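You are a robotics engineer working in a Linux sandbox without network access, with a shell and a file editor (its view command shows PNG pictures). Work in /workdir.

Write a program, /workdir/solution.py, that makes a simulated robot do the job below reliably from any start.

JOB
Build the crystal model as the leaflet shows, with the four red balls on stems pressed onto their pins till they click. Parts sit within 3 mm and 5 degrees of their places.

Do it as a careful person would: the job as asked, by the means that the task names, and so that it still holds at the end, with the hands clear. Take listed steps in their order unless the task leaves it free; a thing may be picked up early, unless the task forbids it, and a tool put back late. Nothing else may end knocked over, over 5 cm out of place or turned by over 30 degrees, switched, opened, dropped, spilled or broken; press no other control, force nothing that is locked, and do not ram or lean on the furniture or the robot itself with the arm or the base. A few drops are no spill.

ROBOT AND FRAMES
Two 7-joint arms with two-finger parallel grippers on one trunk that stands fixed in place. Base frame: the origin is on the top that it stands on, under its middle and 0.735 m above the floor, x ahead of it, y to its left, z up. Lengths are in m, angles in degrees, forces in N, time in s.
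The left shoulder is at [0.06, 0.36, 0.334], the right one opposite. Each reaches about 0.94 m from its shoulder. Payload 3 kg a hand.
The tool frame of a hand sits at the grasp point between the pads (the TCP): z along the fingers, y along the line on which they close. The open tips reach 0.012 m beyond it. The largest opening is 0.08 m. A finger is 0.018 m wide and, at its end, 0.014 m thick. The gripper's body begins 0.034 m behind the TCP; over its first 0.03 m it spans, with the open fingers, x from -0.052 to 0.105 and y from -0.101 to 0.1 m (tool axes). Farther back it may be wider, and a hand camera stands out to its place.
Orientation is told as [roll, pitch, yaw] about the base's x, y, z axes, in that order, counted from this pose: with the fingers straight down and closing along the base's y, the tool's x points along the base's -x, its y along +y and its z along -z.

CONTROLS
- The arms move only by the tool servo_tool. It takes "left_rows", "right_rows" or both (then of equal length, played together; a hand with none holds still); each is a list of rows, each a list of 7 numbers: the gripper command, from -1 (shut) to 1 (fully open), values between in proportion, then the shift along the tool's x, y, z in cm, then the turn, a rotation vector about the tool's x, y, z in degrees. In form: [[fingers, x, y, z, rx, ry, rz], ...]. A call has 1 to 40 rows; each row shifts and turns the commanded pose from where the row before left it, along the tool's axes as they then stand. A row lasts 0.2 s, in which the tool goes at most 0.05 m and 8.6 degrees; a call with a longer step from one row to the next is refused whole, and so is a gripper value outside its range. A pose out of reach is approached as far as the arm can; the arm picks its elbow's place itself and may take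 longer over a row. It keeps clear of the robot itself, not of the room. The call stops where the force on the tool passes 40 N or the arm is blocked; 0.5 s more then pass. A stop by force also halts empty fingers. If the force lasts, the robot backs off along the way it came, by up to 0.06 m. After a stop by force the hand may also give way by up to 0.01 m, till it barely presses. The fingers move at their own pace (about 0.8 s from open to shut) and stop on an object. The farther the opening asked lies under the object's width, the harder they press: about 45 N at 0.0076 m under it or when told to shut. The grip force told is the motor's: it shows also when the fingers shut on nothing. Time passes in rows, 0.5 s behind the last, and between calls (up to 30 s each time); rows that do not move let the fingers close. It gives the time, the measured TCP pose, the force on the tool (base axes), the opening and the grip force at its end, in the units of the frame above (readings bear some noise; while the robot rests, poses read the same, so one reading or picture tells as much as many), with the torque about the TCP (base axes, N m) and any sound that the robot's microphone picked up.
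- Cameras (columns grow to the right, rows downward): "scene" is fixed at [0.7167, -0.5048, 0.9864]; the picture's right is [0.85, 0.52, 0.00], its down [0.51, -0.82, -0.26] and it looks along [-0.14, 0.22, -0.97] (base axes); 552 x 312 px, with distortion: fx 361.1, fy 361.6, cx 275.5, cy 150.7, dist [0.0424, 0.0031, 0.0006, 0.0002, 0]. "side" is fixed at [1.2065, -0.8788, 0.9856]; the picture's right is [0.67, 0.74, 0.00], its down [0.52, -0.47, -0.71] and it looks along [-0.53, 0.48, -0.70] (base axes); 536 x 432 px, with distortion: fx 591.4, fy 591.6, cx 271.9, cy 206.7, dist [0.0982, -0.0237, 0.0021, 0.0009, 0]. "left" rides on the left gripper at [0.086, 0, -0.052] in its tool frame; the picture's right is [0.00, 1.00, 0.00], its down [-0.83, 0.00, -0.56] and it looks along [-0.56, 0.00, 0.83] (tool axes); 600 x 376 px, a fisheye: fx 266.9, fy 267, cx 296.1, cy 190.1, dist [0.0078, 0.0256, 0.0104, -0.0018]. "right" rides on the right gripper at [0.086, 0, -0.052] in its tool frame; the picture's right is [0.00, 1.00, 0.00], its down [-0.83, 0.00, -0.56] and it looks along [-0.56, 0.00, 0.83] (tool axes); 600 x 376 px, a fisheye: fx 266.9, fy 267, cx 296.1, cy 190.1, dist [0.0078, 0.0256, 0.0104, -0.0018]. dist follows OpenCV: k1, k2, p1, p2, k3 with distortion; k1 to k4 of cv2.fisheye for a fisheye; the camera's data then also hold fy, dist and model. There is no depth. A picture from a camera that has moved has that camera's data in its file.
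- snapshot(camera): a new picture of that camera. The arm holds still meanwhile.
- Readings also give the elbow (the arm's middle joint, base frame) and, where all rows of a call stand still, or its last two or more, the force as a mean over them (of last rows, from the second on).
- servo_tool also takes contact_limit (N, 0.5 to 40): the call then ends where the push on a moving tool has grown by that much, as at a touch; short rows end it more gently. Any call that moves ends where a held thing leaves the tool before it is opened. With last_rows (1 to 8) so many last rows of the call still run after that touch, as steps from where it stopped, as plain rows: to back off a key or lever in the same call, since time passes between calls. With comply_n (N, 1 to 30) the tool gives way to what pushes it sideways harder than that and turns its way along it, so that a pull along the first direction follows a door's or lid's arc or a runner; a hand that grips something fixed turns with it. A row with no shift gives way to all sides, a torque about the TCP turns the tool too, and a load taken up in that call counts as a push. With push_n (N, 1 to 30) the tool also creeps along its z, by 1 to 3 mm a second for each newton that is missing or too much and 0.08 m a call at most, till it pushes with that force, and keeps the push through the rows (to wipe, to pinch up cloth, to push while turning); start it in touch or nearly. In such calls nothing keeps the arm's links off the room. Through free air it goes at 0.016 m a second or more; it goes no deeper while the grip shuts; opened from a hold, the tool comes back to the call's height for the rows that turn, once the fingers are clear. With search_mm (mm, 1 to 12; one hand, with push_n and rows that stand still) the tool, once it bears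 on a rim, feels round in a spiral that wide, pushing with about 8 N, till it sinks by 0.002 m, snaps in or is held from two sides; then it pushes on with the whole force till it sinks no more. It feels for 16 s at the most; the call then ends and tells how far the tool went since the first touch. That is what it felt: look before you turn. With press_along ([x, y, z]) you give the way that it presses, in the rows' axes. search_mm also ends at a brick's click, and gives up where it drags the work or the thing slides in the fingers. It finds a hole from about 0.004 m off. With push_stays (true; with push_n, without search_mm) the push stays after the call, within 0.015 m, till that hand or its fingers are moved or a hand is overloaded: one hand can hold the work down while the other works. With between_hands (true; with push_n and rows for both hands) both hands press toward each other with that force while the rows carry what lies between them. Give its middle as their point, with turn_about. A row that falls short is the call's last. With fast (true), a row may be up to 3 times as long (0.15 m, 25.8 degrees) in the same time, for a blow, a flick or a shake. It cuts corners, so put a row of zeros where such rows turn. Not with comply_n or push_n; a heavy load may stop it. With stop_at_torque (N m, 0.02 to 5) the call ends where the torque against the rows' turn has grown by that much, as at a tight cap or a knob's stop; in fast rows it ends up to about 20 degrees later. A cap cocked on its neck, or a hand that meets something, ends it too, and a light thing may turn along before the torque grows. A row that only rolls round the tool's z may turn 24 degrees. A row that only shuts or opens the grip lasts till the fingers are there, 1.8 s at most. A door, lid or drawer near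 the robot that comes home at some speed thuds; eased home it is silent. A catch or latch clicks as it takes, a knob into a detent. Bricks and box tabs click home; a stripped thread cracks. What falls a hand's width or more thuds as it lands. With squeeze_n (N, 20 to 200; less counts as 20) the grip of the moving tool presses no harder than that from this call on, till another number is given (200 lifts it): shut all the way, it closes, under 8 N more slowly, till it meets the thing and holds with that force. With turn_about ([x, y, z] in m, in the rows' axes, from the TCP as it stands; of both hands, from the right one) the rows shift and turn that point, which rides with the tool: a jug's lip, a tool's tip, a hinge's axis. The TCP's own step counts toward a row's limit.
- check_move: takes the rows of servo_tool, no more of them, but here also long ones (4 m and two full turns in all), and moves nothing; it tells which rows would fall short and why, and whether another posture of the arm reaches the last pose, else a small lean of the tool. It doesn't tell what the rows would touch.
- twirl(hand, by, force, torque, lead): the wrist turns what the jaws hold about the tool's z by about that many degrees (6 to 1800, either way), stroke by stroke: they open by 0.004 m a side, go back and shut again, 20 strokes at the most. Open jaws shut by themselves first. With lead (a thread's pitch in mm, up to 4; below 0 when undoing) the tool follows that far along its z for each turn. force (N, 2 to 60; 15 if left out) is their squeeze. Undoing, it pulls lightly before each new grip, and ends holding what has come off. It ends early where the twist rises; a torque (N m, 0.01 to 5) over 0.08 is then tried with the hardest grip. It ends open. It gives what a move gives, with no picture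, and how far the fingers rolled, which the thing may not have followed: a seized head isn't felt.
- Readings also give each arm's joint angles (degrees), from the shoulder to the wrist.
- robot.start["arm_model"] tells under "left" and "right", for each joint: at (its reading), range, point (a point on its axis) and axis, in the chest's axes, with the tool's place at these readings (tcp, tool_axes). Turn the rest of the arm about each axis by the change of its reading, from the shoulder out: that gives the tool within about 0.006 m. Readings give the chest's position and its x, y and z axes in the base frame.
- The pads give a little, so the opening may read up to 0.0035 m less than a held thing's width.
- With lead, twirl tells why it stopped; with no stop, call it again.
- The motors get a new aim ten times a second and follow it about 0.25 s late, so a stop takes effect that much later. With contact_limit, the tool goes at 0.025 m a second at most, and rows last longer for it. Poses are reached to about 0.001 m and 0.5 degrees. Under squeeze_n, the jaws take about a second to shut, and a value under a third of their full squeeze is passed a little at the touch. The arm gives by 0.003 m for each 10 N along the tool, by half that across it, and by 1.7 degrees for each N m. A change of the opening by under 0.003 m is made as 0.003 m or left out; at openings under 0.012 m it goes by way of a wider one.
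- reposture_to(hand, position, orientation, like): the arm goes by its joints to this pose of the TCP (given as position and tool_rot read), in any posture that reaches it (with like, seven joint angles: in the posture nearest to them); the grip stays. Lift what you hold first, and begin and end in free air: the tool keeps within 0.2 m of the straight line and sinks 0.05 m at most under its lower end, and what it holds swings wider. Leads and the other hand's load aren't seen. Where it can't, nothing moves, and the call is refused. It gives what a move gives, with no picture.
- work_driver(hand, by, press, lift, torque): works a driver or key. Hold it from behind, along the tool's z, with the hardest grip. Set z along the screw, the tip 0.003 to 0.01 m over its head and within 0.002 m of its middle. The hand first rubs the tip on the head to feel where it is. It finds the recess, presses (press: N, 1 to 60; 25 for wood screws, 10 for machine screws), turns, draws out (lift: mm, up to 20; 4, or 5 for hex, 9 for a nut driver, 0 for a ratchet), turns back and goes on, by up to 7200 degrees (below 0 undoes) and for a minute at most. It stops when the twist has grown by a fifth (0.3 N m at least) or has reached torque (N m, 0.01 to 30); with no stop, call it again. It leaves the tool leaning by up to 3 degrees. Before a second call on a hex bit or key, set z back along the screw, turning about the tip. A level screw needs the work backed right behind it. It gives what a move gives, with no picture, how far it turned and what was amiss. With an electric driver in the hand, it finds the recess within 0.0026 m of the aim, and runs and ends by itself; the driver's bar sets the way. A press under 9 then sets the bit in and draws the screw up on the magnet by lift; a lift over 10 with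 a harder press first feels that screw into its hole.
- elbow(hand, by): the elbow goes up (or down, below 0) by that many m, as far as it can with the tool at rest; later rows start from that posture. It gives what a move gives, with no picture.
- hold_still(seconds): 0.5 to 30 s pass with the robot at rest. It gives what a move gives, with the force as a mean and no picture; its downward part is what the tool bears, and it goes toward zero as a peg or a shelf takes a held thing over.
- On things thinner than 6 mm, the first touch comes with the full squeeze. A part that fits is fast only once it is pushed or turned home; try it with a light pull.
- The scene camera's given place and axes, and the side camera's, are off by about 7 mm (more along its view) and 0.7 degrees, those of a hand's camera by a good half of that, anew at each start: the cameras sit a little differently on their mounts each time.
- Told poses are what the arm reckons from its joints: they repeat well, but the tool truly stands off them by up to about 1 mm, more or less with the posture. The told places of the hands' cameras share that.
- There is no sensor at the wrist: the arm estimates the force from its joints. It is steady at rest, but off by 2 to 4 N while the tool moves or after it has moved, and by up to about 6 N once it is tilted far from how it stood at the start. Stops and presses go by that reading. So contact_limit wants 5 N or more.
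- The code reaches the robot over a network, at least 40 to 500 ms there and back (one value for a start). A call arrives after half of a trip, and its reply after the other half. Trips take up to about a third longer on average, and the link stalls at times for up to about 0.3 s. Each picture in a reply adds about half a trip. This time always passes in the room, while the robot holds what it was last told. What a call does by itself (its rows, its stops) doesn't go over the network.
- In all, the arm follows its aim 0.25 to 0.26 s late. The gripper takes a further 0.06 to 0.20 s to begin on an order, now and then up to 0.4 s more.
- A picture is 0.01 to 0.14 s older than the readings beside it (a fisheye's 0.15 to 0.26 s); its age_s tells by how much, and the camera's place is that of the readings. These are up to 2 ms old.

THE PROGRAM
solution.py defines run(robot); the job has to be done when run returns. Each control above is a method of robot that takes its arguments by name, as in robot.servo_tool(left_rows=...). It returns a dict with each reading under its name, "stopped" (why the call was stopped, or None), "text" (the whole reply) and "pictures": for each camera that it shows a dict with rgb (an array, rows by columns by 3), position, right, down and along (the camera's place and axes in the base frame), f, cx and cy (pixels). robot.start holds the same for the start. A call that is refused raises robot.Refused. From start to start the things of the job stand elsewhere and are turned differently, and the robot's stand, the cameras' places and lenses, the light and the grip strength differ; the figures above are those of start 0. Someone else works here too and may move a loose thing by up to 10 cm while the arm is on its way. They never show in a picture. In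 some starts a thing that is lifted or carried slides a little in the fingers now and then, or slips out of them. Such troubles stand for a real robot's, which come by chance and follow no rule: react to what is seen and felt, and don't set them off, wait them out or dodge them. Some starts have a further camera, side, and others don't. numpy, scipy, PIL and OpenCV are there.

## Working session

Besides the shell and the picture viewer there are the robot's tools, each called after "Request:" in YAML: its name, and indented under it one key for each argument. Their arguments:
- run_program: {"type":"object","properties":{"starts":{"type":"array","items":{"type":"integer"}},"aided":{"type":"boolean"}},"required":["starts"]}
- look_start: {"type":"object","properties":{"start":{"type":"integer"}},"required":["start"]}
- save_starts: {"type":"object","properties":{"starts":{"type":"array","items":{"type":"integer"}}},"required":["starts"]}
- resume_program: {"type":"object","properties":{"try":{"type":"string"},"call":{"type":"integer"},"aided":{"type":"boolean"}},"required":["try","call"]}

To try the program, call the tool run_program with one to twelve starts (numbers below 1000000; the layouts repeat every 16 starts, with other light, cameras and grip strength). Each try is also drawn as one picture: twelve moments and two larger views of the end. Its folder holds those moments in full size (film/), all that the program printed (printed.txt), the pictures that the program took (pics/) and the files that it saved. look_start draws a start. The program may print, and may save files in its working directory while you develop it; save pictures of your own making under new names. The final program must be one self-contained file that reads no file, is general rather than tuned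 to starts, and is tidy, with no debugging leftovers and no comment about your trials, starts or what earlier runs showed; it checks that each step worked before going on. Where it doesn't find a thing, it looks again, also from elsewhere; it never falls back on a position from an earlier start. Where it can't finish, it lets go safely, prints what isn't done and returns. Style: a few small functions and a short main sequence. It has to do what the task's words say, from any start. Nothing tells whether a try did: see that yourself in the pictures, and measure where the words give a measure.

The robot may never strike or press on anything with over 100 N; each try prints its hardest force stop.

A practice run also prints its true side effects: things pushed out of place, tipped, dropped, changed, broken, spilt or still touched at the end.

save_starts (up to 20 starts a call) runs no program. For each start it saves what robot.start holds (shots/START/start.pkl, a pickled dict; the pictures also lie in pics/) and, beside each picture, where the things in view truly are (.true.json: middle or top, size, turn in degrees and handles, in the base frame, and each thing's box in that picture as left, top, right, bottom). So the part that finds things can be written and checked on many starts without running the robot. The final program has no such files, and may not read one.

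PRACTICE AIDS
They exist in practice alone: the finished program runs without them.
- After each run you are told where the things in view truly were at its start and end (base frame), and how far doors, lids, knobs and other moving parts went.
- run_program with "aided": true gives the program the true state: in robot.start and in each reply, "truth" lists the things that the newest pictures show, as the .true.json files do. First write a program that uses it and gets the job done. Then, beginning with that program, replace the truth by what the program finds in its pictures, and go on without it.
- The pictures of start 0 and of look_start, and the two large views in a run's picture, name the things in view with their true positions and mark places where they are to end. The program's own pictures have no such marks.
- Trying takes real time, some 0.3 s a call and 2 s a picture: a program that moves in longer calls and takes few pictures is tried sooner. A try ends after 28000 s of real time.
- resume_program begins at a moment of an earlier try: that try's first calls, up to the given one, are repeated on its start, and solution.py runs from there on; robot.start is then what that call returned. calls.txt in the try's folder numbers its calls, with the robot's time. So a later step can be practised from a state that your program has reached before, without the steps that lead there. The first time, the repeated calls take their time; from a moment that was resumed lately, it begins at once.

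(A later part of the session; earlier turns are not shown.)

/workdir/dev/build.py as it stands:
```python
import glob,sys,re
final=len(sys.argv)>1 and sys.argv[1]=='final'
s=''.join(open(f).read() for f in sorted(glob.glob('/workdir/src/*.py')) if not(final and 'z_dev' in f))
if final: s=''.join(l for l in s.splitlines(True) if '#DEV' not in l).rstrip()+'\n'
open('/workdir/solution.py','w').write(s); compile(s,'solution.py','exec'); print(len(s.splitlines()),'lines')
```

Request:
run_program:
  starts: [110,111,103]

```text
start 110: the program ran to its end; ended at 926 s after 456 calls; force stops 0; side effects: none; picture: runs/019_start110/film.png
truly, at the start (base frame, m): strontium ball middle [0.742, -0.362, 0.027], turned 19.0 degrees; spacer tube middle [0.219, -0.251, 0.044], turned 5.0 degrees; strontium ball middle [0.718, -0.294, 0.027], turned 19.0 degrees; strontium ball middle [0.81, -0.338, 0.027], turned 19.0 degrees; spacer tube middle [0.268, -0.247, 0.044], turned 5.0 degrees; strontium ball middle [0.786, -0.27, 0.027], turned 19.0 degrees; strontium ball middle [0.878, -0.314, 0.027], turned 19.0 degrees; spacer tube middle [0.366, -0.239, 0.044], turned 5.0 degrees; strontium ball middle [0.854, -0.246, 0.027], turned 19.0 degrees; strontium ball middle [0.946, -0.29, 0.027], turned 19.0 degrees; spacer tube middle [0.415, -0.234, 0.044], turned 5.0 degrees; strontium ball middle [0.922, -0.222, 0.027], turned 19.0 degrees; oxygen ball middle [0.694, -0.226, 0.022], turned 19.0 degrees; oxygen ball middle [0.762, -0.202, 0.022], turned 19.0 degrees; titanium ball middle [0.317, -0.243, 0.049], turned 5.0 degrees; oxygen stem middle [0.216, -0.171, 0.053], turned 95.0 degrees
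truly, at the end (base frame, m): strontium ball middle [0.606, -0.185, 0.041], turned 33.0 degrees; spacer tube middle [0.605, -0.294, 0.096], turned 1.0 degrees; strontium ball middle [0.496, -0.185, 0.041], turned 13.0 degrees; strontium ball middle [0.605, -0.295, 0.041], turned 32.0 degrees; spacer tube middle [0.495, -0.295, 0.096], turned 22.0 degrees; strontium ball middle [0.496, -0.295, 0.041], turned 30.0 degrees; strontium ball middle [0.878, -0.314, 0.027], turned 19.0 degrees; spacer tube middle [0.605, -0.185, 0.096], turned 13.0 degrees; strontium ball middle [0.854, -0.246, 0.027], turned 19.0 degrees; strontium ball middle [0.946, -0.29, 0.027], turned 19.0 degrees; spacer tube middle [0.495, -0.184, 0.096], turned 36.0 degrees; strontium ball middle [0.922, -0.222, 0.027], turned 19.0 degrees; oxygen ball middle [0.551, -0.239, 0.041], turned -6.0 degrees; oxygen ball middle [0.762, -0.202, 0.022], turned 19.0 degrees; titanium ball middle [0.55, -0.239, 0.096], turned 35.0 degrees; oxygen stem middle [0.55, -0.295, 0.067], turned -47.0 degrees
Setback: the red ball is not in the fingers.
Setback: the green ball is not in the fingers.
Setback: the blue ball is not in the fingers.
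Setback: the red ball on a stem is not in the fingers.
Setback: the spacer tube is not in the fingers.

start 111: the program ran to its end; ended at 1439 s after 560 calls; force stops 0; side effects: none; picture: runs/019_start111/film.png
truly, at the start (base frame, m): strontium ball middle [0.741, -0.37, 0.027], turned 6.0 degrees; spacer tube middle [0.205, -0.361, 0.044], turned -3.0 degrees; strontium ball middle [0.733, -0.298, 0.027], turned 6.0 degrees; strontium ball middle [0.813, -0.362, 0.027], turned 6.0 degrees; spacer tube middle [0.254, -0.364, 0.044], turned -3.0 degrees; strontium ball middle [0.805, -0.29, 0.027], turned 6.0 degrees; strontium ball middle [0.884, -0.354, 0.027], turned 6.0 degrees; spacer tube middle [0.352, -0.369, 0.044], turned -3.0 degrees; strontium ball middle [0.876, -0.283, 0.027], turned 6.0 degrees; strontium ball middle [0.956, -0.346, 0.027], turned 6.0 degrees; spacer tube middle [0.401, -0.372, 0.044], turned -3.0 degrees; strontium ball middle [0.948, -0.275, 0.027], turned 6.0 degrees; oxygen ball middle [0.725, -0.227, 0.022], turned 6.0 degrees; oxygen ball middle [0.797, -0.219, 0.022], turned 6.0 degrees; titanium ball middle [0.303, -0.366, 0.049], turned -3.0 degrees; oxygen stem middle [0.212, -0.282, 0.053], turned 87.0 degrees
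truly, at the end (base frame, m): strontium ball middle [0.605, -0.185, 0.041], turned 24.0 degrees; spacer tube middle [0.135, -0.323, 0.007], turned -165.0 degrees; strontium ball middle [0.496, -0.185, 0.041], turned 16.0 degrees; strontium ball middle [0.606, -0.294, 0.041], turned 24.0 degrees; spacer tube middle [0.495, -0.295, 0.096], turned -2.0 degrees; strontium ball middle [0.496, -0.295, 0.041], turned 16.0 degrees; strontium ball middle [0.884, -0.354, 0.027], turned 6.0 degrees; spacer tube middle [0.605, -0.185, 0.096], turned 14.0 degrees; strontium ball middle [0.876, -0.283, 0.027], turned 6.0 degrees; strontium ball middle [0.956, -0.346, 0.027], turned 6.0 degrees; spacer tube middle [0.495, -0.186, 0.096], turned 13.0 degrees; strontium ball middle [0.948, -0.275, 0.027], turned 6.0 degrees; oxygen ball middle [0.551, -0.24, 0.041], turned 26.0 degrees; oxygen ball middle [0.797, -0.219, 0.022], turned 6.0 degrees; titanium ball middle [0.55, -0.24, 0.096], turned 14.0 degrees; oxygen stem middle [0.55, -0.295, 0.067], turned -72.0 degrees
Setback: the red ball is not in the fingers.
Setback: the green ball is not in the fingers.
Setback: the red ball on a stem is not in the fingers.
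Setback: the spacer tube is not in the fingers.
Setback: no spacer tube is where the hand can take it.
Setback: no spacer tube is where the hand can take it.
Setback: no spacer tube is where the hand can take it.
Setback: no spacer tube is where the hand can take it.
Setback: no spacer tube is where the hand can take it.
Setback: no spacer tube is where the hand can take it.
Setback: no spacer tube is where the hand can take it.
Not done, since no spacer tube is where the hand can take it. Still to go on: spacer tube, red ball, green ball, green ball, green ball, green ball

start 103: the program ran to its end; ended at 817 s after 428 calls; force stops 0; side effects: none; picture: runs/019_start103/film.png
truly, at the start (base frame, m): strontium ball middle [0.72, -0.294, 0.027], turned -2.0 degrees; spacer tube middle [0.168, -0.322, 0.044], turned -6.0 degrees; strontium ball middle [0.723, -0.222, 0.027], turned -2.0 degrees; strontium ball middle [0.792, -0.296, 0.027], turned -2.0 degrees; spacer tube middle [0.217, -0.326, 0.044], turned -6.0 degrees; strontium ball middle [0.795, -0.224, 0.027], turned -2.0 degrees; strontium ball middle [0.864, -0.298, 0.027], turned -2.0 degrees; spacer tube middle [0.315, -0.336, 0.044], turned -6.0 degrees; strontium ball middle [0.867, -0.226, 0.027], turned -2.0 degrees; strontium ball middle [0.936, -0.301, 0.027], turned -2.0 degrees; spacer tube middle [0.363, -0.34, 0.044], turned -6.0 degrees; strontium ball middle [0.939, -0.229, 0.027], turned -2.0 degrees; oxygen ball middle [0.725, -0.15, 0.022], turned -2.0 degrees; oxygen ball middle [0.797, -0.152, 0.022], turned -2.0 degrees; titanium ball middle [0.266, -0.331, 0.049], turned -6.0 degrees; oxygen stem middle [0.179, -0.242, 0.053], turned 84.0 degrees
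truly, at the end (base frame, m): strontium ball middle [0.495, -0.185, 0.041], turned 7.0 degrees; spacer tube middle [0.606, -0.295, 0.096], turned -27.0 degrees; strontium ball middle [0.605, -0.185, 0.041], turned 14.0 degrees; strontium ball middle [0.495, -0.295, 0.041], turned 8.0 degrees; spacer tube middle [0.495, -0.295, 0.096], turned 17.0 degrees; strontium ball middle [0.605, -0.294, 0.041], turned 17.0 degrees; strontium ball middle [0.864, -0.298, 0.027], turned -2.0 degrees; spacer tube middle [0.605, -0.185, 0.096], turned 4.0 degrees; strontium ball middle [0.867, -0.226, 0.027], turned -2.0 degrees; strontium ball middle [0.936, -0.301, 0.027], turned -2.0 degrees; spacer tube middle [0.494, -0.185, 0.096], turned 5.0 degrees; strontium ball middle [0.939, -0.229, 0.027], turned -2.0 degrees; oxygen ball middle [0.55, -0.239, 0.041], turned -4.0 degrees; oxygen ball middle [0.797, -0.152, 0.022], turned -2.0 degrees; titanium ball middle [0.551, -0.24, 0.096], turned 60.0 degrees; oxygen stem middle [0.55, -0.295, 0.067], turned -50.0 degrees
Setback: the red ball is not in the fingers.
Setback: the green ball is not in the fingers.
Setback: the red ball on a stem is not in the fingers.
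Setback: the spacer tube is not in the fingers.
```

```bash
cd /workdir && python3 dev/anom.py 019 | cut -c1-200 | head -70; python3 dev/build.py; tail -3 solution.py
```

```text
===== 019_start103 slots 15 real time 1.38e+03 cpu 134 | 
0 red t=43.9  red ball [725.7 -148.7 21.5] [62.6 -0.0 0.0] short 3.01 
   #3 ! DROP 0 [552.1 -236.6 145.0]
   #3 move [551.6 -236.9 145.3] [60.1 0.49 0.29]  test drop None [1.1 -0.20 2.6] [12.5 10.9 1.6 135.8 -1.0 33.7 -45.0]
   #3 ! setback: Setback the red ball is not in the fingers
   #3 ! survey 1 18 False
2 green t=173  green ball [723.4 -220.7 27.0] [41.9 -0.0 0.0] short 0 
   #9 ! DROP 2 [605.8 -183.1 147.3]
   #9 move [605.8 -183.2 147.5] [60.0 0.04 0.46]  test drop None [0.80 -0.40 2.1] [12.2 19.6 5.8 122.2 -3.1 38.5 -39.9]
   #9 ! setback: Setback the green ball is not in the fingers
   #9 ! survey 3 16 False
6 red t=347  red ball on a stem [368.2 -259.9 82.0] [48.0 -0.0 0.0] short 0 
   #19 ! DROP 6 [367.9 -259.9 141.8]
   #19 move [368.4 -259.8 142.0] [47.8 0.0 0.0]  test drop None [0.40 -0.10 -1.1] [17.9 -15.1 0.10 169.8 0.0 25.3 -29.7]
   #19 ! setback: Setback the red ball on a stem is not in the fingers
   #19 ! survey 6 13 False
12 spacer t=680  spacer tube [217.4 -325.8 66.0] [12.2 39.0 0.0] short 0 
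   #43 ! DROP 12 [372.7 -291.6 270.8]
   #43 move [496.4 -293.9 248.6] [0.11 39.2 0.22]  test drop None [0.70 -0.70 0.10] [9.5 -9.7 2.7 137.8 0.40 90.7 -0.10]
   #43 ! setback: Setback the spacer tube is not in the fingers
   #43 ! survey 12 7 False
===== 019_start110 slots 15 real time 1.54e+03 cpu 162 | 
0 red t=45.3  red ball [694.1 -225.5 21.5] [102.0 -0.0 0.0] short 3.01 
   #3 ! DROP 0 [550.4 -237.9 139.8]
   #3 move [550.7 -237.9 139.9] [75.0 0.14 -0.15]  test drop None [-1.3 -0.60 2.1] [12.9 11.3 1.0 136.5 -0.40 32.1 -60.9]
   #3 ! setback: Setback the red ball is not in the fingers
   #3 ! survey 1 18 False
2 green t=186  green ball [741.6 -361.6 27.0] [44.9 -0.0 0.0] short 0 
   #9 ! DROP 2 [605.5 -183.9 147.0]
   #9 move [605.2 -184.4 147.9] [60.0 -0.04 0.86]  test drop None [-1.3 1.1 1.4] [10.0 19.7 7.9 122.1 -4.1 38.7 -38.9]
   #9 ! setback: Setback the green ball is not in the fingers
   #9 ! survey 3 16 False
5 blue t=338  blue ball [317.0 -242.0 81.0] [39.7 10.0 -0.00] short 0 
   #17 ! DROP 5 [550.0 -239.5 264.0]
   #17 move [550.4 -239.4 263.6] [75.0 10.7 0.04]  test drop None [1.9 0.0 1.1] [21.6 0.30 -5.1 127.9 -10.7 57.8 -52.1]
   #17 ! setback: Setback the blue ball is not in the fingers
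   #17 ! survey 6 13 False
6 red t=407  red ball on a stem [405.0 -154.7 82.0] [30.8 -0.0 0.0] short 0 
   #19 ! DROP 6 [403.6 -154.8 269.5]
   #19 move [550.6 -184.6 264.0] [45.0 0.27 0.25]  test drop None [1.6 0.70 -1.0] [30.9 -21.1 0.0 150.9 0.0 50.0 0.10]
   #19 ! setback: Setback the red ball on a stem is not in the fingers
   #19 ! survey 6 13 False
12 spacer t=778  spacer tube [268.1 -246.3 66.0] [43.7 20.0 -0.00] short 0 
   #43 ! DROP 12 [347.9 -201.1 270.4]
   #43 move [495.2 -294.8 249.7] [60.0 20.7 0.06]  test drop None [1.4 -1.3 -0.10] [31.8 -22.1 -0.50 148.7 -4.8 73.1 -10.2]
   #43 ! setback: Setback the spacer tube is not in the fingers
   #43 ! survey 12 7 False
===== 019_start111 slots 14 real time 2.55e+03 cpu 370 | t. Not done, since no spacer tube is where the hand can take it. Still to go on: spacer tube, red ball, green ball, green ball, green ball, gre
0 red t=54.6  red ball [726.4 -228.2 21.5] [41.2 -0.0 0.0] short 3.01 
   #3 ! DROP 0 [551.1 -238.2 145.0]
   #3 move [551.5 -238.4 144.7] [60.0 0.61 0.04]  test drop None [-1.6 2.2 0.80] [5.7 10.9 8.1 136.1 -3.5 33.4 -43.6]
   #3 ! setback: Setback the red ball is not in the fingers
   #3 ! survey 1 18 False
2 green t=212  green ball [742.1 -371.4 27.0] [44.0 -0.0 0.0] short 0 
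   #9 ! DROP 2 [605.3 -184.6 146.8]
   #9 move [606.2 -184.1 146.8] [60.0 0.19 0.33]  test drop None [1.6 -1.1 -0.80] [10.6 19.6 7.3 122.3 -4.0 38.4 -39.5]
   #9 ! setback: Setback the green ball is not in the fingers
   #9 ! survey 3 16 False
9 red t=590  red ball on a stem [212.5 -282.4 82.0] [42.0 50.0 0.0] short 0 
   #31 ! DROP 9 [213.5 -281.6 106.5]
   #31 move [213.1 -281.6 107.0] [42.0 50.1 0.19]  test drop None [-1.2 -0.10 -1.9] [27.6 -0.30 5.8 163.4 -7.0 66.7 -3.0]
   #31 ! setback: Setback the red ball on a stem is not in the fingers
   #31 ! survey 9 10 False
13 spacer t=856  spacer tube [205.9 -361.3 66.0] [14.5 45.0 0.00] short 0 
   #46 ! DROP 13 [276.6 -361.9 270.0]
   #46 move [605.6 -294.9 248.5] [60.1 45.5 -0.17]  test drop None [0.30 0.70 -3.1] [2.4 -24.1 3.2 153.2 -5.5 95.3 -8.0]
   #46 ! setback: Setback the spacer tube is not in the fingers
   #46 ! survey 13 6 False
   #46 ! setback: Setback no spacer tube is where the hand can take it
   #46 ! survey 13 5 False
1372 lines
    cv2.imwrite('o%03d.jpg' % len(_SHOTS), im)
def finish():
    log('real time', _time.time() - _T0, 'cpu', _time.process_time()); print('\n' * 25)
```

Request:
run_program:
  starts: [112,113,114,115,116,117,118,119,120,121,122,123]

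```text
start 112: the program ran to its end; ended at 809 s after 397 calls; force stops 0; side effects: none; picture: runs/020_start112/film.png
truly, at the start (base frame, m): strontium ball middle [0.689, -0.318, 0.027], turned 2.0 degrees; spacer tube middle [0.209, -0.271, 0.044], turned 5.0 degrees; strontium ball middle [0.686, -0.246, 0.027], turned 2.0 degrees; strontium ball middle [0.761, -0.315, 0.027], turned 2.0 degrees; spacer tube middle [0.258, -0.267, 0.044], turned 5.0 degrees; strontium ball middle [0.758, -0.243, 0.027], turned 2.0 degrees; strontium ball middle [0.833, -0.312, 0.027], turned 2.0 degrees; spacer tube middle [0.356, -0.258, 0.044], turned 5.0 degrees; strontium ball middle [0.83, -0.24, 0.027], turned 2.0 degrees; strontium ball middle [0.904, -0.31, 0.027], turned 2.0 degrees; spacer tube middle [0.404, -0.254, 0.044], turned 5.0 degrees; strontium ball middle [0.902, -0.238, 0.027], turned 2.0 degrees; oxygen ball middle [0.683, -0.174, 0.022], turned 2.0 degrees; oxygen ball middle [0.755, -0.171, 0.022], turned 2.0 degrees; titanium ball middle [0.307, -0.262, 0.049], turned 5.0 degrees; oxygen stem middle [0.205, -0.191, 0.053], turned 95.0 degrees
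truly, at the end (base frame, m): strontium ball middle [0.496, -0.185, 0.041], turned 103.0 degrees; spacer tube middle [0.605, -0.295, 0.096], turned 5.0 degrees; strontium ball middle [0.605, -0.185, 0.041], turned 82.0 degrees; strontium ball middle [0.496, -0.295, 0.041], turned 13.0 degrees; spacer tube middle [0.495, -0.295, 0.096], turned 25.0 degrees; strontium ball middle [0.605, -0.295, 0.041], turned 23.0 degrees; strontium ball middle [0.495, -0.186, 0.151], turned 14.0 degrees; spacer tube middle [0.605, -0.186, 0.096], turned 16.0 degrees; strontium ball middle [0.606, -0.185, 0.151], turned 24.0 degrees; strontium ball middle [0.605, -0.296, 0.151], turned -106.0 degrees; spacer tube middle [0.495, -0.186, 0.096], turned 32.0 degrees; strontium ball middle [0.495, -0.296, 0.151], turned -96.0 degrees; oxygen ball middle [0.551, -0.24, 0.151], turned 1.0 degrees; oxygen ball middle [0.55, -0.24, 0.041], turned 34.0 degrees; titanium ball middle [0.55, -0.24, 0.096], turned 13.0 degrees; oxygen stem middle [0.55, -0.295, 0.067], turned -45.0 degrees

start 113: the program ran to its end; ended at 713 s after 395 calls; force stops 0; side effects: none; picture: runs/020_start113/film.png
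truly, at the start (base frame, m): strontium ball middle [0.687, -0.373, 0.027], turned 1.0 degrees; spacer tube middle [0.185, -0.326, 0.044], turned 9.0 degrees; strontium ball middle [0.685, -0.301, 0.027], turned 1.0 degrees; strontium ball middle [0.759, -0.371, 0.027], turned 1.0 degrees; spacer tube middle [0.234, -0.318, 0.044], turned 9.0 degrees; strontium ball middle [0.757, -0.299, 0.027], turned 1.0 degrees; strontium ball middle [0.831, -0.369, 0.027], turned 1.0 degrees; spacer tube middle [0.331, -0.303, 0.044], turned 9.0 degrees; strontium ball middle [0.829, -0.297, 0.027], turned 1.0 degrees; strontium ball middle [0.903, -0.368, 0.027], turned 1.0 degrees; spacer tube middle [0.379, -0.295, 0.044], turned 9.0 degrees; strontium ball middle [0.901, -0.296, 0.027], turned 1.0 degrees; oxygen ball middle [0.683, -0.229, 0.022], turned 1.0 degrees; oxygen ball middle [0.755, -0.227, 0.022], turned 1.0 degrees; titanium ball middle [0.282, -0.311, 0.049], turned 9.0 degrees; oxygen stem middle [0.176, -0.247, 0.053], turned 99.0 degrees
truly, at the end (base frame, m): strontium ball middle [0.606, -0.295, 0.041], turned -14.0 degrees; spacer tube middle [0.605, -0.295, 0.096], turned -22.0 degrees; strontium ball middle [0.495, -0.184, 0.041], turned 27.0 degrees; strontium ball middle [0.606, -0.184, 0.041], turned 17.0 degrees; spacer tube middle [0.495, -0.295, 0.096], turned 40.0 degrees; strontium ball middle [0.496, -0.295, 0.041], turned 10.0 degrees; strontium ball middle [0.495, -0.185, 0.151], turned 17.0 degrees; spacer tube middle [0.605, -0.185, 0.096], turned 44.0 degrees; strontium ball middle [0.606, -0.185, 0.151], turned 12.0 degrees; strontium ball middle [0.605, -0.296, 0.151], turned -88.0 degrees; spacer tube middle [0.495, -0.185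, 0.096], turned 34.0 degrees; strontium ball middle [0.496, -0.295, 0.151], turned -92.0 degrees; oxygen ball middle [0.551, -0.24, 0.151], turned -101.0 degrees; oxygen ball middle [0.55, -0.24, 0.041], turned 38.0 degrees; titanium ball middle [0.55, -0.24, 0.096], turned 72.0 degrees; oxygen stem middle [0.55, -0.295, 0.067], turned -36.0 degrees

start 114: the program ran to its end; ended at 669 s after 306 calls; force stops 0; side effects: none; picture: runs/020_start114/film.png
truly, at the start (base frame, m): strontium ball middle [0.715, -0.335, 0.027], turned -1.0 degrees; spacer tube middle [0.187, -0.35, 0.044], turned 23.0 degrees; strontium ball middle [0.716, -0.263, 0.027], turned -1.0 degrees; strontium ball middle [0.787, -0.336, 0.027], turned -1.0 degrees; spacer tube middle [0.232, -0.331, 0.044], turned 23.0 degrees; strontium ball middle [0.788, -0.264, 0.027], turned -1.0 degrees; strontium ball middle [0.859, -0.336, 0.027], turned -1.0 degrees; spacer tube middle [0.322, -0.292, 0.044], turned 23.0 degrees; strontium ball middle [0.86, -0.264, 0.027], turned -1.0 degrees; strontium ball middle [0.931, -0.337, 0.027], turned -1.0 degrees; spacer tube middle [0.367, -0.273, 0.044], turned 23.0 degrees; strontium ball middle [0.932, -0.265, 0.027], turned -1.0 degrees; oxygen ball middle [0.717, -0.191, 0.022], turned -1.0 degrees; oxygen ball middle [0.789, -0.192, 0.022], turned -1.0 degrees; titanium ball middle [0.277, -0.311, 0.049], turned 23.0 degrees; oxygen stem middle [0.159, -0.275, 0.053], turned 113.0 degrees
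truly, at the end (base frame, m): strontium ball middle [0.494, -0.185, 0.041], turned 12.0 degrees; spacer tube middle [0.187, -0.35, 0.044], turned 23.0 degrees; strontium ball middle [0.605, -0.184, 0.041], turned 21.0 degrees; strontium ball middle [0.496, -0.295, 0.041], turned 12.0 degrees; spacer tube middle [0.232, -0.331, 0.044], turned 23.0 degrees; strontium ball middle [0.605, -0.294, 0.041], turned 6.0 degrees; strontium ball middle [0.859, -0.336, 0.027], turned -1.0 degrees; spacer tube middle [0.322, -0.292, 0.044], turned 23.0 degrees; strontium ball middle [0.86, -0.264, 0.027], turned -1.0 degrees; strontium ball middle [0.931, -0.337, 0.027], turned -1.0 degrees; spacer tube middle [0.367, -0.273, 0.044], turned 23.0 degrees; strontium ball middle [0.932, -0.265, 0.027], turned -1.0 degrees; oxygen ball middle [0.55, -0.24, 0.041], turned 31.0 degrees; oxygen ball middle [0.788, -0.192, 0.022], turned -1.0 degrees; titanium ball middle [0.248, -0.255, 0.026], turned 26.0 degrees; oxygen stem middle [0.159, -0.275, 0.053], turned 113.0 degrees
Setback: the blue ball is not in the fingers.
Setback: no blue ball is where the hand can take it.
Setback: no blue ball is where the hand can take it.
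Setback: no blue ball is where the hand can take it.
Setback: no blue ball is where the hand can take it.
Setback: no blue ball is where the hand can take it.
Setback: no blue ball is where the hand can take it.
Setback: no blue ball is where the hand can take it.
Not done, since no blue ball is where the hand can take it. Still to go on: blue ball, red ball on a stem, red ball on a stem, red ball on a stem, red ball on a stem, spacer tube, spacer tube, spacer tube, spacer tube, red ball, green ball, green ball, green ball, green ball

start 115: the program ran to its end; ended at 822 s after 441 calls; force stops 0; side effects: none; picture: runs/020_start115/film.png
truly, at the start (base frame, m): strontium ball middle [0.702, -0.285, 0.027], turned 2.0 degrees; spacer tube middle [0.171, -0.261, 0.044], turned -14.0 degrees; strontium ball middle [0.7, -0.213, 0.027], turned 2.0 degrees; strontium ball middle [0.774, -0.282, 0.027], turned 2.0 degrees; spacer tube middle [0.219, -0.273, 0.044], turned -14.0 degrees; strontium ball middle [0.771, -0.21, 0.027], turned 2.0 degrees; strontium ball middle [0.846, -0.279, 0.027], turned 2.0 degrees; spacer tube middle [0.314, -0.296, 0.044], turned -14.0 degrees; strontium ball middle [0.843, -0.207, 0.027], turned 2.0 degrees; strontium ball middle [0.918, -0.277, 0.027], turned 2.0 degrees; spacer tube middle [0.362, -0.307, 0.044], turned -14.0 degrees; strontium ball middle [0.915, -0.205, 0.027], turned 2.0 degrees; oxygen ball middle [0.697, -0.141, 0.022], turned 2.0 degrees; oxygen ball middle [0.769, -0.138, 0.022], turned 2.0 degrees; titanium ball middle [0.266, -0.284, 0.049], turned -14.0 degrees; oxygen stem middle [0.193, -0.184, 0.053], turned 76.0 degrees
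truly, at the end (base frame, m): strontium ball middle [0.494, -0.295, 0.041], turned 9.0 degrees; spacer tube middle [0.606, -0.295, 0.096], turned 4.0 degrees; strontium ball middle [0.495, -0.184, 0.041], turned 20.0 degrees; strontium ball middle [0.605, -0.185, 0.041], turned 11.0 degrees; spacer tube middle [0.495, -0.295, 0.096], turned 3.0 degrees; strontium ball middle [0.605, -0.294, 0.041], turned 22.0 degrees; strontium ball middle [0.495, -0.184, 0.151], turned 11.0 degrees; spacer tube middle [0.605, -0.185, 0.096], turned 2.0 degrees; strontium ball middle [0.605, -0.185, 0.151], turned -69.0 degrees; strontium ball middle [0.606, -0.295, 0.151], turned -109.0 degrees; spacer tube middle [0.495, -0.184, 0.096], turned 6.0 degrees; strontium ball middle [0.495, -0.295, 0.151], turned -95.0 degrees; oxygen ball middle [0.55, -0.24, 0.041], turned 5.0 degrees; oxygen ball middle [0.55, -0.24, 0.151], turned 0.0 degrees; titanium ball middle [0.55, -0.24, 0.096], turned -18.0 degrees; oxygen stem middle [0.55, -0.295, 0.067], turned -52.0 degrees
Setback: the green ball is not in the fingers.

start 116: the program ran to its end; ended at 744 s after 396 calls; force stops 0; side effects: none; picture: runs/020_start116/film.png
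truly, at the start (base frame, m): strontium ball middle [0.705, -0.329, 0.027], turned -3.0 degrees; spacer tube middle [0.204, -0.291, 0.044], turned -8.0 degrees; strontium ball middle [0.709, -0.257, 0.027], turned -3.0 degrees; strontium ball middle [0.777, -0.332, 0.027], turned -3.0 degrees; spacer tube middle [0.252, -0.298, 0.044], turned -8.0 degrees; strontium ball middle [0.781, -0.261, 0.027], turned -3.0 degrees; strontium ball middle [0.849, -0.336, 0.027], turned -3.0 degrees; spacer tube middle [0.349, -0.311, 0.044], turned -8.0 degrees; strontium ball middle [0.853, -0.264, 0.027], turned -3.0 degrees; strontium ball middle [0.921, -0.34, 0.027], turned -3.0 degrees; spacer tube middle [0.398, -0.318, 0.044], turned -8.0 degrees; strontium ball middle [0.925, -0.268, 0.027], turned -3.0 degrees; oxygen ball middle [0.713, -0.185, 0.022], turned -3.0 degrees; oxygen ball middle [0.785, -0.189, 0.022], turned -3.0 degrees; titanium ball middle [0.301, -0.305, 0.049], turned -8.0 degrees; oxygen stem middle [0.218, -0.212, 0.053], turned 82.0 degrees
truly, at the end (base frame, m): strontium ball middle [0.495, -0.185, 0.041], turned 24.0 degrees; spacer tube middle [0.605, -0.295, 0.096], turned 11.0 degrees; strontium ball middle [0.605, -0.184, 0.041], turned 18.0 degrees; strontium ball middle [0.496, -0.295, 0.041], turned 9.0 degrees; spacer tube middle [0.495, -0.295, 0.096], turned 5.0 degrees; strontium ball middle [0.605, -0.294, 0.041], turned 19.0 degrees; strontium ball middle [0.495, -0.185, 0.151], turned 10.0 degrees; spacer tube middle [0.605, -0.185, 0.096], turned 14.0 degrees; strontium ball middle [0.605, -0.184, 0.151], turned -70.0 degrees; strontium ball middle [0.606, -0.295, 0.151], turned -94.0 degrees; spacer tube middle [0.496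, -0.185, 0.096], turned 14.0 degrees; strontium ball middle [0.495, -0.295, 0.151], turned -84.0 degrees; oxygen ball middle [0.55, -0.24, 0.041], turned 12.0 degrees; oxygen ball middle [0.55, -0.239, 0.151], turned -1.0 degrees; titanium ball middle [0.55, -0.239, 0.096], turned 8.0 degrees; oxygen stem middle [0.55, -0.295, 0.067], turned -51.0 degrees

start 117: the program ran to its end; ended at 738 s after 399 calls; force stops 0; side effects: none; picture: runs/020_start117/film.png
truly, at the start (base frame, m): strontium ball middle [0.713, -0.361, 0.027], turned -6.0 degrees; spacer tube middle [0.168, -0.361, 0.044], turned 1.0 degrees; strontium ball middle [0.721, -0.29, 0.027], turned -6.0 degrees; strontium ball middle [0.785, -0.369, 0.027], turned -6.0 degrees; spacer tube middle [0.217, -0.36, 0.044], turned 1.0 degrees; strontium ball middle [0.793, -0.297, 0.027], turned -6.0 degrees; strontium ball middle [0.856, -0.377, 0.027], turned -6.0 degrees; spacer tube middle [0.315, -0.358, 0.044], turned 1.0 degrees; strontium ball middle [0.864, -0.305, 0.027], turned -6.0 degrees; strontium ball middle [0.928, -0.384, 0.027], turned -6.0 degrees; spacer tube middle [0.364, -0.357, 0.044], turned 1.0 degrees; strontium ball middle [0.936, -0.313, 0.027], turned -6.0 degrees; oxygen ball middle [0.729, -0.218, 0.022], turned -6.0 degrees; oxygen ball middle [0.8, -0.226, 0.022], turned -6.0 degrees; titanium ball middle [0.266, -0.359, 0.049], turned 1.0 degrees; oxygen stem middle [0.17, -0.28, 0.053], turned 91.0 degrees
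truly, at the end (base frame, m): strontium ball middle [0.496, -0.185, 0.041], turned 8.0 degrees; spacer tube middle [0.605, -0.295, 0.096], turned 3.0 degrees; strontium ball middle [0.606, -0.185, 0.041], turned 4.0 degrees; strontium ball middle [0.496, -0.295, 0.041], turned 9.0 degrees; spacer tube middle [0.495, -0.295, 0.096], turned 5.0 degrees; strontium ball middle [0.605, -0.295, 0.041], turned 4.0 degrees; strontium ball middle [0.495, -0.185, 0.151], turned -65.0 degrees; spacer tube middle [0.605, -0.185, 0.096], turned 16.0 degrees; strontium ball middle [0.605, -0.185, 0.151], turned -70.0 degrees; strontium ball middle [0.605, -0.295, 0.151], turned -109.0 degrees; spacer tube middle [0.495, -0.186, 0.096], turned 14.0 degrees; strontium ball middle [0.495, -0.295, 0.151], turned -40.0 degrees; oxygen ball middle [0.551, -0.24, 0.041], turned 11.0 degrees; oxygen ball middle [0.55, -0.241, 0.151], turned 14.0 degrees; titanium ball middle [0.55, -0.24, 0.096], turned 60.0 degrees; oxygen stem middle [0.55, -0.295, 0.067], turned -50.0 degrees

start 118: the program ran to its end; ended at 716 s after 393 calls; force stops 0; side effects: none; picture: runs/020_start118/film.png
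truly, at the start (base frame, m): strontium ball middle [0.699, -0.315, 0.027], turned -21.0 degrees; spacer tube middle [0.225, -0.349, 0.044], turned 28.0 degrees; strontium ball middle [0.724, -0.248, 0.027], turned -21.0 degrees; strontium ball middle [0.766, -0.341, 0.027], turned -21.0 degrees; spacer tube middle [0.269, -0.326, 0.044], turned 28.0 degrees; strontium ball middle [0.792, -0.273, 0.027], turned -21.0 degrees; strontium ball middle [0.833, -0.366, 0.027], turned -21.0 degrees; spacer tube middle [0.356, -0.281, 0.044], turned 28.0 degrees; strontium ball middle [0.859, -0.299, 0.027], turned -21.0 degrees; strontium ball middle [0.901, -0.392, 0.027], turned -21.0 degrees; spacer tube middle [0.399, -0.259, 0.044], turned 28.0 degrees; strontium ball middle [0.926, -0.324, 0.027], turned -21.0 degrees; oxygen ball middle [0.75, -0.18, 0.022], turned -21.0 degrees; oxygen ball middle [0.817, -0.206, 0.022], turned -21.0 degrees; titanium ball middle [0.312, -0.304, 0.049], turned 28.0 degrees; oxygen stem middle [0.191, -0.277, 0.053], turned 118.0 degrees
truly, at the end (base frame, m): strontium ball middle [0.495, -0.185, 0.041], turned 5.0 degrees; spacer tube middle [0.606, -0.295, 0.096], turned 51.0 degrees; strontium ball middle [0.605, -0.185, 0.041], turned 14.0 degrees; strontium ball middle [0.496, -0.295, 0.041], turned 8.0 degrees; spacer tube middle [0.495, -0.296, 0.096], turned 33.0 degrees; strontium ball middle [0.606, -0.295, 0.041], turned 6.0 degrees; strontium ball middle [0.495, -0.185, 0.151], turned 10.0 degrees; spacer tube middle [0.605, -0.185, 0.096], turned 43.0 degrees; strontium ball middle [0.606, -0.185, 0.151], turned -85.0 degrees; strontium ball middle [0.496, -0.295, 0.151], turned -138.0 degrees; spacer tube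 middle [0.495, -0.186, 0.096], turned 56.0 degrees; strontium ball middle [0.606, -0.295, 0.151], turned -128.0 degrees; oxygen ball middle [0.55, -0.24, 0.041], turned 12.0 degrees; oxygen ball middle [0.55, -0.24, 0.151], turned -2.0 degrees; titanium ball middle [0.55, -0.24, 0.096], turned 31.0 degrees; oxygen stem middle [0.55, -0.295, 0.067], turned -20.0 degrees

start 119: the program ran to its end; ended at 695 s after 339 calls; force stops 0; side effects: cm centre on the floor; picture: runs/020_start119/film.png
truly, at the start (base frame, m): strontium ball middle [0.72, -0.294, 0.027], turned -2.0 degrees; spacer tube middle [0.168, -0.322, 0.044], turned -6.0 degrees; strontium ball middle [0.723, -0.222, 0.027], turned -2.0 degrees; strontium ball middle [0.792, -0.296, 0.027], turned -2.0 degrees; spacer tube middle [0.217, -0.326, 0.044], turned -6.0 degrees; strontium ball middle [0.795, -0.224, 0.027], turned -2.0 degrees; strontium ball middle [0.864, -0.298, 0.027], turned -2.0 degrees; spacer tube middle [0.315, -0.336, 0.044], turned -6.0 degrees; strontium ball middle [0.867, -0.226, 0.027], turned -2.0 degrees; strontium ball middle [0.936, -0.301, 0.027], turned -2.0 degrees; spacer tube middle [0.363, -0.34, 0.044], turned -6.0 degrees; strontium ball middle [0.939, -0.229, 0.027], turned -2.0 degrees; oxygen ball middle [0.725, -0.15, 0.022], turned -2.0 degrees; oxygen ball middle [0.797, -0.152, 0.022], turned -2.0 degrees; titanium ball middle [0.266, -0.331, 0.049], turned -6.0 degrees; oxygen stem middle [0.179, -0.242, 0.053], turned 84.0 degrees
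truly, at the end (base frame, m): 
Setback: the green ball is not in the fingers.
Setback: the blue ball is not in the fingers.
Setback: no blue ball is where the hand can take it.
Setback: no blue ball is where the hand can take it.
Setback: no blue ball is where the hand can take it.
Setback: no blue ball is where the hand can take it.
Setback: no blue ball is where the hand can take it.
Setback: no blue ball is where the hand can take it.
Setback: no blue ball is where the hand can take it.
Not done, since no blue ball is where the hand can take it. Still to go on: blue ball, red ball on a stem, red ball on a stem, red ball on a stem, red ball on a stem, spacer tube, spacer tube, spacer tube, spacer tube, red ball, green ball, green ball, green ball, green ball

start 120: the program ran to its end; ended at 711 s after 393 calls; force stops 0; side effects: none; picture: runs/020_start120/film.png
truly, at the start (base frame, m): strontium ball middle [0.722, -0.36, 0.027], turned 11.0 degrees; spacer tube middle [0.219, -0.245, 0.044], turned 6.0 degrees; strontium ball middle [0.708, -0.29, 0.027], turned 11.0 degrees; strontium ball middle [0.792, -0.346, 0.027], turned 11.0 degrees; spacer tube middle [0.268, -0.241, 0.044], turned 6.0 degrees; strontium ball middle [0.778, -0.276, 0.027], turned 11.0 degrees; strontium ball middle [0.863, -0.332, 0.027], turned 11.0 degrees; spacer tube middle [0.365, -0.231, 0.044], turned 6.0 degrees; strontium ball middle [0.849, -0.262, 0.027], turned 11.0 degrees; strontium ball middle [0.934, -0.318, 0.027], turned 11.0 degrees; spacer tube middle [0.414, -0.227, 0.044], turned 6.0 degrees; strontium ball middle [0.919, -0.247, 0.027], turned 11.0 degrees; oxygen ball middle [0.694, -0.219, 0.022], turned 11.0 degrees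; oxygen ball middle [0.764, -0.205, 0.022], turned 11.0 degrees; titanium ball middle [0.316, -0.236, 0.049], turned 6.0 degrees; oxygen stem middle [0.214, -0.166, 0.053], turned 96.0 degrees
truly, at the end (base frame, m): strontium ball middle [0.495, -0.185, 0.041], turned 26.0 degrees; spacer tube middle [0.605, -0.295, 0.096], turned 29.0 degrees; strontium ball middle [0.605, -0.185, 0.041], turned 21.0 degrees; strontium ball middle [0.605, -0.294, 0.041], turned 26.0 degrees; spacer tube middle [0.495, -0.295, 0.096], turned 21.0 degrees; strontium ball middle [0.495, -0.294, 0.041], turned 20.0 degrees; strontium ball middle [0.605, -0.185, 0.151], turned -65.0 degrees; spacer tube middle [0.605, -0.185, 0.096], turned 27.0 degrees; strontium ball middle [0.495, -0.185, 0.151], turned 19.0 degrees; strontium ball middle [0.606, -0.295, 0.151], turned -112.0 degrees; spacer tube middle [0.494, -0.185, 0.096], turned 44.0 degrees; strontium ball middle [0.496, -0.295, 0.151], turned -71.0 degrees; oxygen ball middle [0.55, -0.24, 0.041], turned -17.0 degrees; oxygen ball middle [0.551, -0.24, 0.151], turned 28.0 degrees; titanium ball middle [0.55, -0.24, 0.096], turned 24.0 degrees; oxygen stem middle [0.55, -0.295, 0.067], turned -16.0 degrees

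start 121: the program ran to its end; ended at 934 s after 403 calls; force stops 0; side effects: none; picture: runs/020_start121/film.png
truly, at the start (base frame, m): strontium ball middle [0.722, -0.396, 0.027], turned 4.0 degrees; spacer tube middle [0.176, -0.263, 0.044], turned -24.0 degrees; strontium ball middle [0.717, -0.324, 0.027], turned 4.0 degrees; strontium ball middle [0.793, -0.391, 0.027], turned 4.0 degrees; spacer tube middle [0.221, -0.283, 0.044], turned -24.0 degrees; strontium ball middle [0.789, -0.32, 0.027], turned 4.0 degrees; strontium ball middle [0.865, -0.387, 0.027], turned 4.0 degrees; spacer tube middle [0.31, -0.322, 0.044], turned -24.0 degrees; strontium ball middle [0.86, -0.315, 0.027], turned 4.0 degrees; strontium ball middle [0.937, -0.382, 0.027], turned 4.0 degrees; spacer tube middle [0.355, -0.342, 0.044], turned -24.0 degrees; strontium ball middle [0.932, -0.31, 0.027], turned 4.0 degrees; oxygen ball middle [0.712, -0.253, 0.022], turned 4.0 degrees; oxygen ball middle [0.784, -0.248, 0.022], turned 4.0 degrees; titanium ball middle [0.266, -0.302, 0.049], turned -24.0 degrees; oxygen stem middle [0.211, -0.191, 0.053], turned 66.0 degrees
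truly, at the end (base frame, m): strontium ball middle [0.605, -0.185, 0.041], turned 23.0 degrees; spacer tube middle [0.605, -0.295, 0.096], turned -11.0 degrees; strontium ball middle [0.495, -0.185, 0.041], turned 17.0 degrees; strontium ball middle [0.605, -0.294, 0.041], turned 21.0 degrees; spacer tube middle [0.495, -0.295, 0.096], turned -5.0 degrees; strontium ball middle [0.496, -0.295, 0.041], turned 16.0 degrees; strontium ball middle [0.605, -0.184, 0.151], turned -69.0 degrees; spacer tube middle [0.605, -0.185, 0.096], turned -1.0 degrees; strontium ball middle [0.495, -0.185, 0.151], turned -60.0 degrees; strontium ball middle [0.606, -0.295, 0.151], turned -114.0 degrees; spacer tube middle [0.495, -0.184, 0.096], turned 7.0 degrees; strontium ball middle [0.495, -0.296, 0.151], turned -29.0 degrees; oxygen ball middle [0.551, -0.24, 0.151], turned 99.0 degrees; oxygen ball middle [0.55, -0.239, 0.041], turned 31.0 degrees; titanium ball middle [0.55, -0.239, 0.096], turned -14.0 degrees; oxygen stem middle [0.55, -0.295, 0.067], turned -57.0 degrees

start 122: the program ran to its end; ended at 934 s after 432 calls; force stops 0; side effects: none; picture: runs/020_start122/film.png
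truly, at the start (base frame, m): strontium ball middle [0.7, -0.373, 0.027], turned 2.0 degrees; spacer tube middle [0.17, -0.274, 0.044], turned -25.0 degrees; strontium ball middle [0.698, -0.301, 0.027], turned 2.0 degrees; strontium ball middle [0.772, -0.37, 0.027], turned 2.0 degrees; spacer tube middle [0.214, -0.295, 0.044], turned -25.0 degrees; strontium ball middle [0.77, -0.298, 0.027], turned 2.0 degrees; strontium ball middle [0.844, -0.367, 0.027], turned 2.0 degrees; spacer tube middle [0.303, -0.336, 0.044], turned -25.0 degrees; strontium ball middle [0.842, -0.295, 0.027], turned 2.0 degrees; strontium ball middle [0.916, -0.365, 0.027], turned 2.0 degrees; spacer tube middle [0.347, -0.357, 0.044], turned -25.0 degrees; strontium ball middle [0.914, -0.293, 0.027], turned 2.0 degrees; oxygen ball middle [0.695, -0.229, 0.022], turned 2.0 degrees; oxygen ball middle [0.767, -0.226, 0.022], turned 2.0 degrees; titanium ball middle [0.258, -0.316, 0.049], turned -25.0 degrees; oxygen stem middle [0.206, -0.203, 0.053], turned 65.0 degrees
truly, at the end (base frame, m): strontium ball middle [0.605, -0.295, 0.041], turned 20.0 degrees; spacer tube middle [0.605, -0.295, 0.096], turned -63.0 degrees; strontium ball middle [0.495, -0.184, 0.041], turned 12.0 degrees; strontium ball middle [0.605, -0.185, 0.041], turned 17.0 degrees; spacer tube middle [0.495, -0.295, 0.096], turned 26.0 degrees; strontium ball middle [0.495, -0.295, 0.041], turned 12.0 degrees; strontium ball middle [0.496, -0.185, 0.151], turned 18.0 degrees; spacer tube middle [0.605, -0.185, 0.096], turned 0.0 degrees; strontium ball middle [0.605, -0.185, 0.151], turned 12.0 degrees; strontium ball middle [0.606, -0.295, 0.151], turned -87.0 degrees; spacer tube middle [0.495, -0.185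, 0.096], turned 4.0 degrees; strontium ball middle [0.495, -0.295, 0.151], turned -60.0 degrees; oxygen ball middle [0.55, -0.24, 0.151], turned -100.0 degrees; oxygen ball middle [0.55, -0.24, 0.041], turned 36.0 degrees; titanium ball middle [0.55, -0.239, 0.096], turned -22.0 degrees; oxygen stem middle [0.55, -0.295, 0.067], turned -66.0 degrees

start 123: the program ran to its end; ended at 709 s after 393 calls; force stops 0; side effects: none; picture: runs/020_start123/film.png
truly, at the start (base frame, m): strontium ball middle [0.72, -0.326, 0.027], turned 8.0 degrees; spacer tube middle [0.199, -0.3, 0.044], turned 23.0 degrees; strontium ball middle [0.709, -0.255, 0.027], turned 8.0 degrees; strontium ball middle [0.791, -0.316, 0.027], turned 8.0 degrees; spacer tube middle [0.244, -0.281, 0.044], turned 23.0 degrees; strontium ball middle [0.781, -0.245, 0.027], turned 8.0 degrees; strontium ball middle [0.862, -0.306, 0.027], turned 8.0 degrees; spacer tube middle [0.334, -0.243, 0.044], turned 23.0 degrees; strontium ball middle [0.852, -0.234, 0.027], turned 8.0 degrees; strontium ball middle [0.933, -0.295, 0.027], turned 8.0 degrees; spacer tube middle [0.38, -0.224, 0.044], turned 23.0 degrees; strontium ball middle [0.923, -0.224, 0.027], turned 8.0 degrees; oxygen ball middle [0.699, -0.183, 0.022], turned 8.0 degrees; oxygen ball middle [0.77, -0.173, 0.022], turned 8.0 degrees; titanium ball middle [0.289, -0.262, 0.049], turned 23.0 degrees; oxygen stem middle [0.171, -0.225, 0.053], turned 113.0 degrees
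truly, at the end (base frame, m): strontium ball middle [0.495, -0.184, 0.041], turned 21.0 degrees; spacer tube middle [0.605, -0.295, 0.096], turned 31.0 degrees; strontium ball middle [0.605, -0.184, 0.041], turned 26.0 degrees; strontium ball middle [0.605, -0.294, 0.041], turned 21.0 degrees; spacer tube middle [0.495, -0.294, 0.096], turned 47.0 degrees; strontium ball middle [0.496, -0.295, 0.041], turned 14.0 degrees; strontium ball middle [0.606, -0.184, 0.151], turned -71.0 degrees; spacer tube middle [0.605, -0.184, 0.096], turned 45.0 degrees; strontium ball middle [0.495, -0.185, 0.151], turned -61.0 degrees; strontium ball middle [0.606, -0.295, 0.151], turned -72.0 degrees; spacer tube middle [0.496, -0.185, 0.096], turned 38.0 degrees; strontium ball middle [0.496, -0.295, 0.151], turned -91.0 degrees; oxygen ball middle [0.55, -0.24, 0.041], turned 25.0 degrees; oxygen ball middle [0.55, -0.239, 0.151], turned 24.0 degrees; titanium ball middle [0.55, -0.24, 0.096], turned 30.0 degrees; oxygen stem middle [0.55, -0.295, 0.067], turned -28.0 degrees
```

```bash
cd /workdir && python3 dev/anom.py 020 | cut -c1-220 | grep -v "no blue\|! survey 5" | head -80; for s in 114 119; do echo; grep -A14 "^== 5" runs/020_start$s/log.txt | cut -c1-220; done
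```

```text
===== 020_start112 slots 19 real time 1.38e+03 cpu 103 | 
10 spacer t=497  spacer tube [404.5 -254.2 66.0] [32.1 -0.0 0.0] short 0 
   #37 filled 0.547
17 green t=724  green ball [901.5 -237.5 27.0] [158.3 20.0 0.0] short 3.01 
   #58 down to 187 of 151
===== 020_start113 slots 19 real time 1.24e+03 cpu 101 | 
===== 020_start114 slots 6 real time 1.05e+03 cpu 142 | , red ball on a stem, red ball on a stem, spacer tube, spacer tube, spacer tube, spacer tube, red ball, green ball, green ball, green ball, green ball
0 red t=47.7  red ball [717.1 -193.7 21.5] [44.2 -0.0 0.0] short 3.01 
   #3 down to 176 of 136
5 blue t=238  blue ball [276.9 -312.1 81.0] [42.5 30.0 0.00] short 0 
   #17 move [277.4 -311.9 140.7] [42.4 30.1 0.08]  stopped in row 3 the held thing left the tool; None [1.8 0.60 -1.4] [11.5 -17.8 9.5 169.0 -9.7 57.0 -15.3]
   #17 ! setback: Setback the blue ball is not in the fingers
===== 020_start115 slots 19 real time 1.4e+03 cpu 117 | 
17 green t=677  green ball [916.0 -203.5 27.0] [175.4 30.0 0.00] short 6.01 
   #56 move [910.5 -204.3 55.9] [175.4 30.0 -0.06]  stopped in row 8 the held thing left the tool; None [0.50 0.30 2.2] [7.9 72.8 5.1 51.5 -24.2 27.9 -148.6]
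   #56 ! setback: Setback the green ball is not in the fingers
   #56 ! survey 17 2 False
===== 020_start116 slots 19 real time 1.3e+03 cpu 104 | 
===== 020_start117 slots 19 real time 1.29e+03 cpu 105 | 
14 red t=577  red ball [800.8 -226.9 21.5] [40.2 -0.0 0.0] short 3.01 
   #49 down to 175 of 151
===== 020_start118 slots 19 real time 1.3e+03 cpu 106 | 
===== 020_start119 slots 6 real time 1.11e+03 cpu 151 | , red ball on a stem, red ball on a stem, spacer tube, spacer tube, spacer tube, spacer tube, red ball, green ball, green ball, green ball, green ball
2 green t=132  green ball [722.1 -222.3 27.0] [41.7 -0.0 0.0] short 0 
   #8 move [605.2 -185.9 209.0] [60.0 0.27 -0.07]  stopped in row 5 the held thing left the tool; thud [-0.90 0.30 -0.40] [8.7 29.1 3.6 96.1 -2.2 54.9 -28.7
   #8 ! setback: Setback the green ball is not in the fingers
   #8 ! survey 2 17 False
5 blue t=302  blue ball [265.1 -331.0 81.0] [23.0 30.0 -0.00] short 0 
   #18 move [265.3 -330.4 140.7] [23.1 29.9 -0.16]  stopped in row 3 the held thing left the tool; None [-1.2 0.40 -0.60] [8.4 -19.5 4.3 170.4 -4.9 58.5 -7.3
   #18 ! setback: Setback the blue ball is not in the fingers
===== 020_start120 slots 19 real time 1.29e+03 cpu 101 | 
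===== 020_start121 slots 19 real time 1.49e+03 cpu 106 | 
===== 020_start122 slots 19 real time 1.52e+03 cpu 114 | 
4 green t=212  green ball [700.8 -372.4 27.0] [43.9 -0.0 0.0] short 0 
   #13 ! slid [0.24 0.38 -10.7] 0.0938 0.812
   #13 grip [-0.60 0.11 10.1] axis [0.06 -0.25 0.00] share 0.812 gap 39.9
9 red t=450  red ball on a stem [205.5 -202.4 82.0] [47.3 50.0 -0.00] short 0 
   #35 ! side [0.42 2.5 2.5] axis [8.8 -6.2 10.5] share 0.725
===== 020_start123 slots 19 real time 1.25e+03 cpu 101 | 

== 5 blue ball Post(x=0.0, y=0.0, tip=0.1645) t 238
  plan blue ball [276.9 -312.1 81.0] [42.5 30.0 0.00] short 0 cost 7.62 room 11.1 
    elbow [8.2 0.19] [8.2 0.10] 1.3
    elbow [8.2 0.10] [8.2 0.10] 1.1
    elbow [8.2 0.10] [8.2 0.10] 1.3
    drift [9.3 3.3]
    hover [0.01 0.33 -0.00] share 0.853 q [11.6 -17.9 9.3 169.0 -9.8 57.1 -15.3]
      #17 hover
    shut [0.23 0.57 -0.09] [0.40 2.0 0.0]
    move [277.4 -311.9 140.7] [42.4 30.1 0.08] miss [-0.49 0.11 0.18] [-0.00 0.01 0.01] stopped in row 3 (right hand): the held thing left the tool; None [1.8 0.60 -1.4] [11.5 -17.8 9.5 169.0 -9.7 57.0 -15.3]
  ! setback: Setback the blue ball is not in the fingers
    elbow [68.6 36.2] [27.0 6.2] 4.1
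    elbow [27.0 6.2] [1.1 0.61] 1.8
plate [550.0 -241.6] -0.251 0.822
    filled 0.298

== 5 blue ball Post(x=0.0, y=0.0, tip=0.1645) t 302
  plan blue ball [265.1 -331.0 81.0] [23.0 30.0 -0.00] short 0 cost 7.81 room 12.1 
    drift [4.0 0.70]
    hover [0.05 0.51 -0.00] share 0.892 q [8.4 -19.4 4.0 170.2 -4.6 58.8 -7.6]
      #18 hover
    shut [0.22 -0.05 0.13] [-2.5 -1.8 1.1]
    move [265.3 -330.4 140.7] [23.1 29.9 -0.16] miss [-0.42 -0.28 0.15] [0.04 -0.11 -0.01] stopped in row 3 (right hand): the held thing left the tool; None [-1.2 0.40 -0.60] [8.4 -19.5 4.3 170.4 -4.9 58.5 -7.3]
  ! setback: Setback the blue ball is not in the fingers
    move [420.0 300.0 500.0] [-20.0 0.0 0.0] miss [0.0 -0.20 -0.20] [0.30 0.10 0.0] None thud, thud [0.30 1.1 -0.60] [26.9 -35.4 -12.3 126.8 -7.1 88.1 -2.7]
    elbow [68.2 35.2] [27.6 6.5] 3.9
    elbow [27.6 6.5] [0.90 0.30] 1.7
plate [549.3 -240.1] -0.0397 0.807
    filled 0.321
   green ball [863.8 -298.9 25.7] [-0.01 -0.01 1.00]
   green ball [865.9 -227.1 26.1] [-0.00 0.00 1.00]
```

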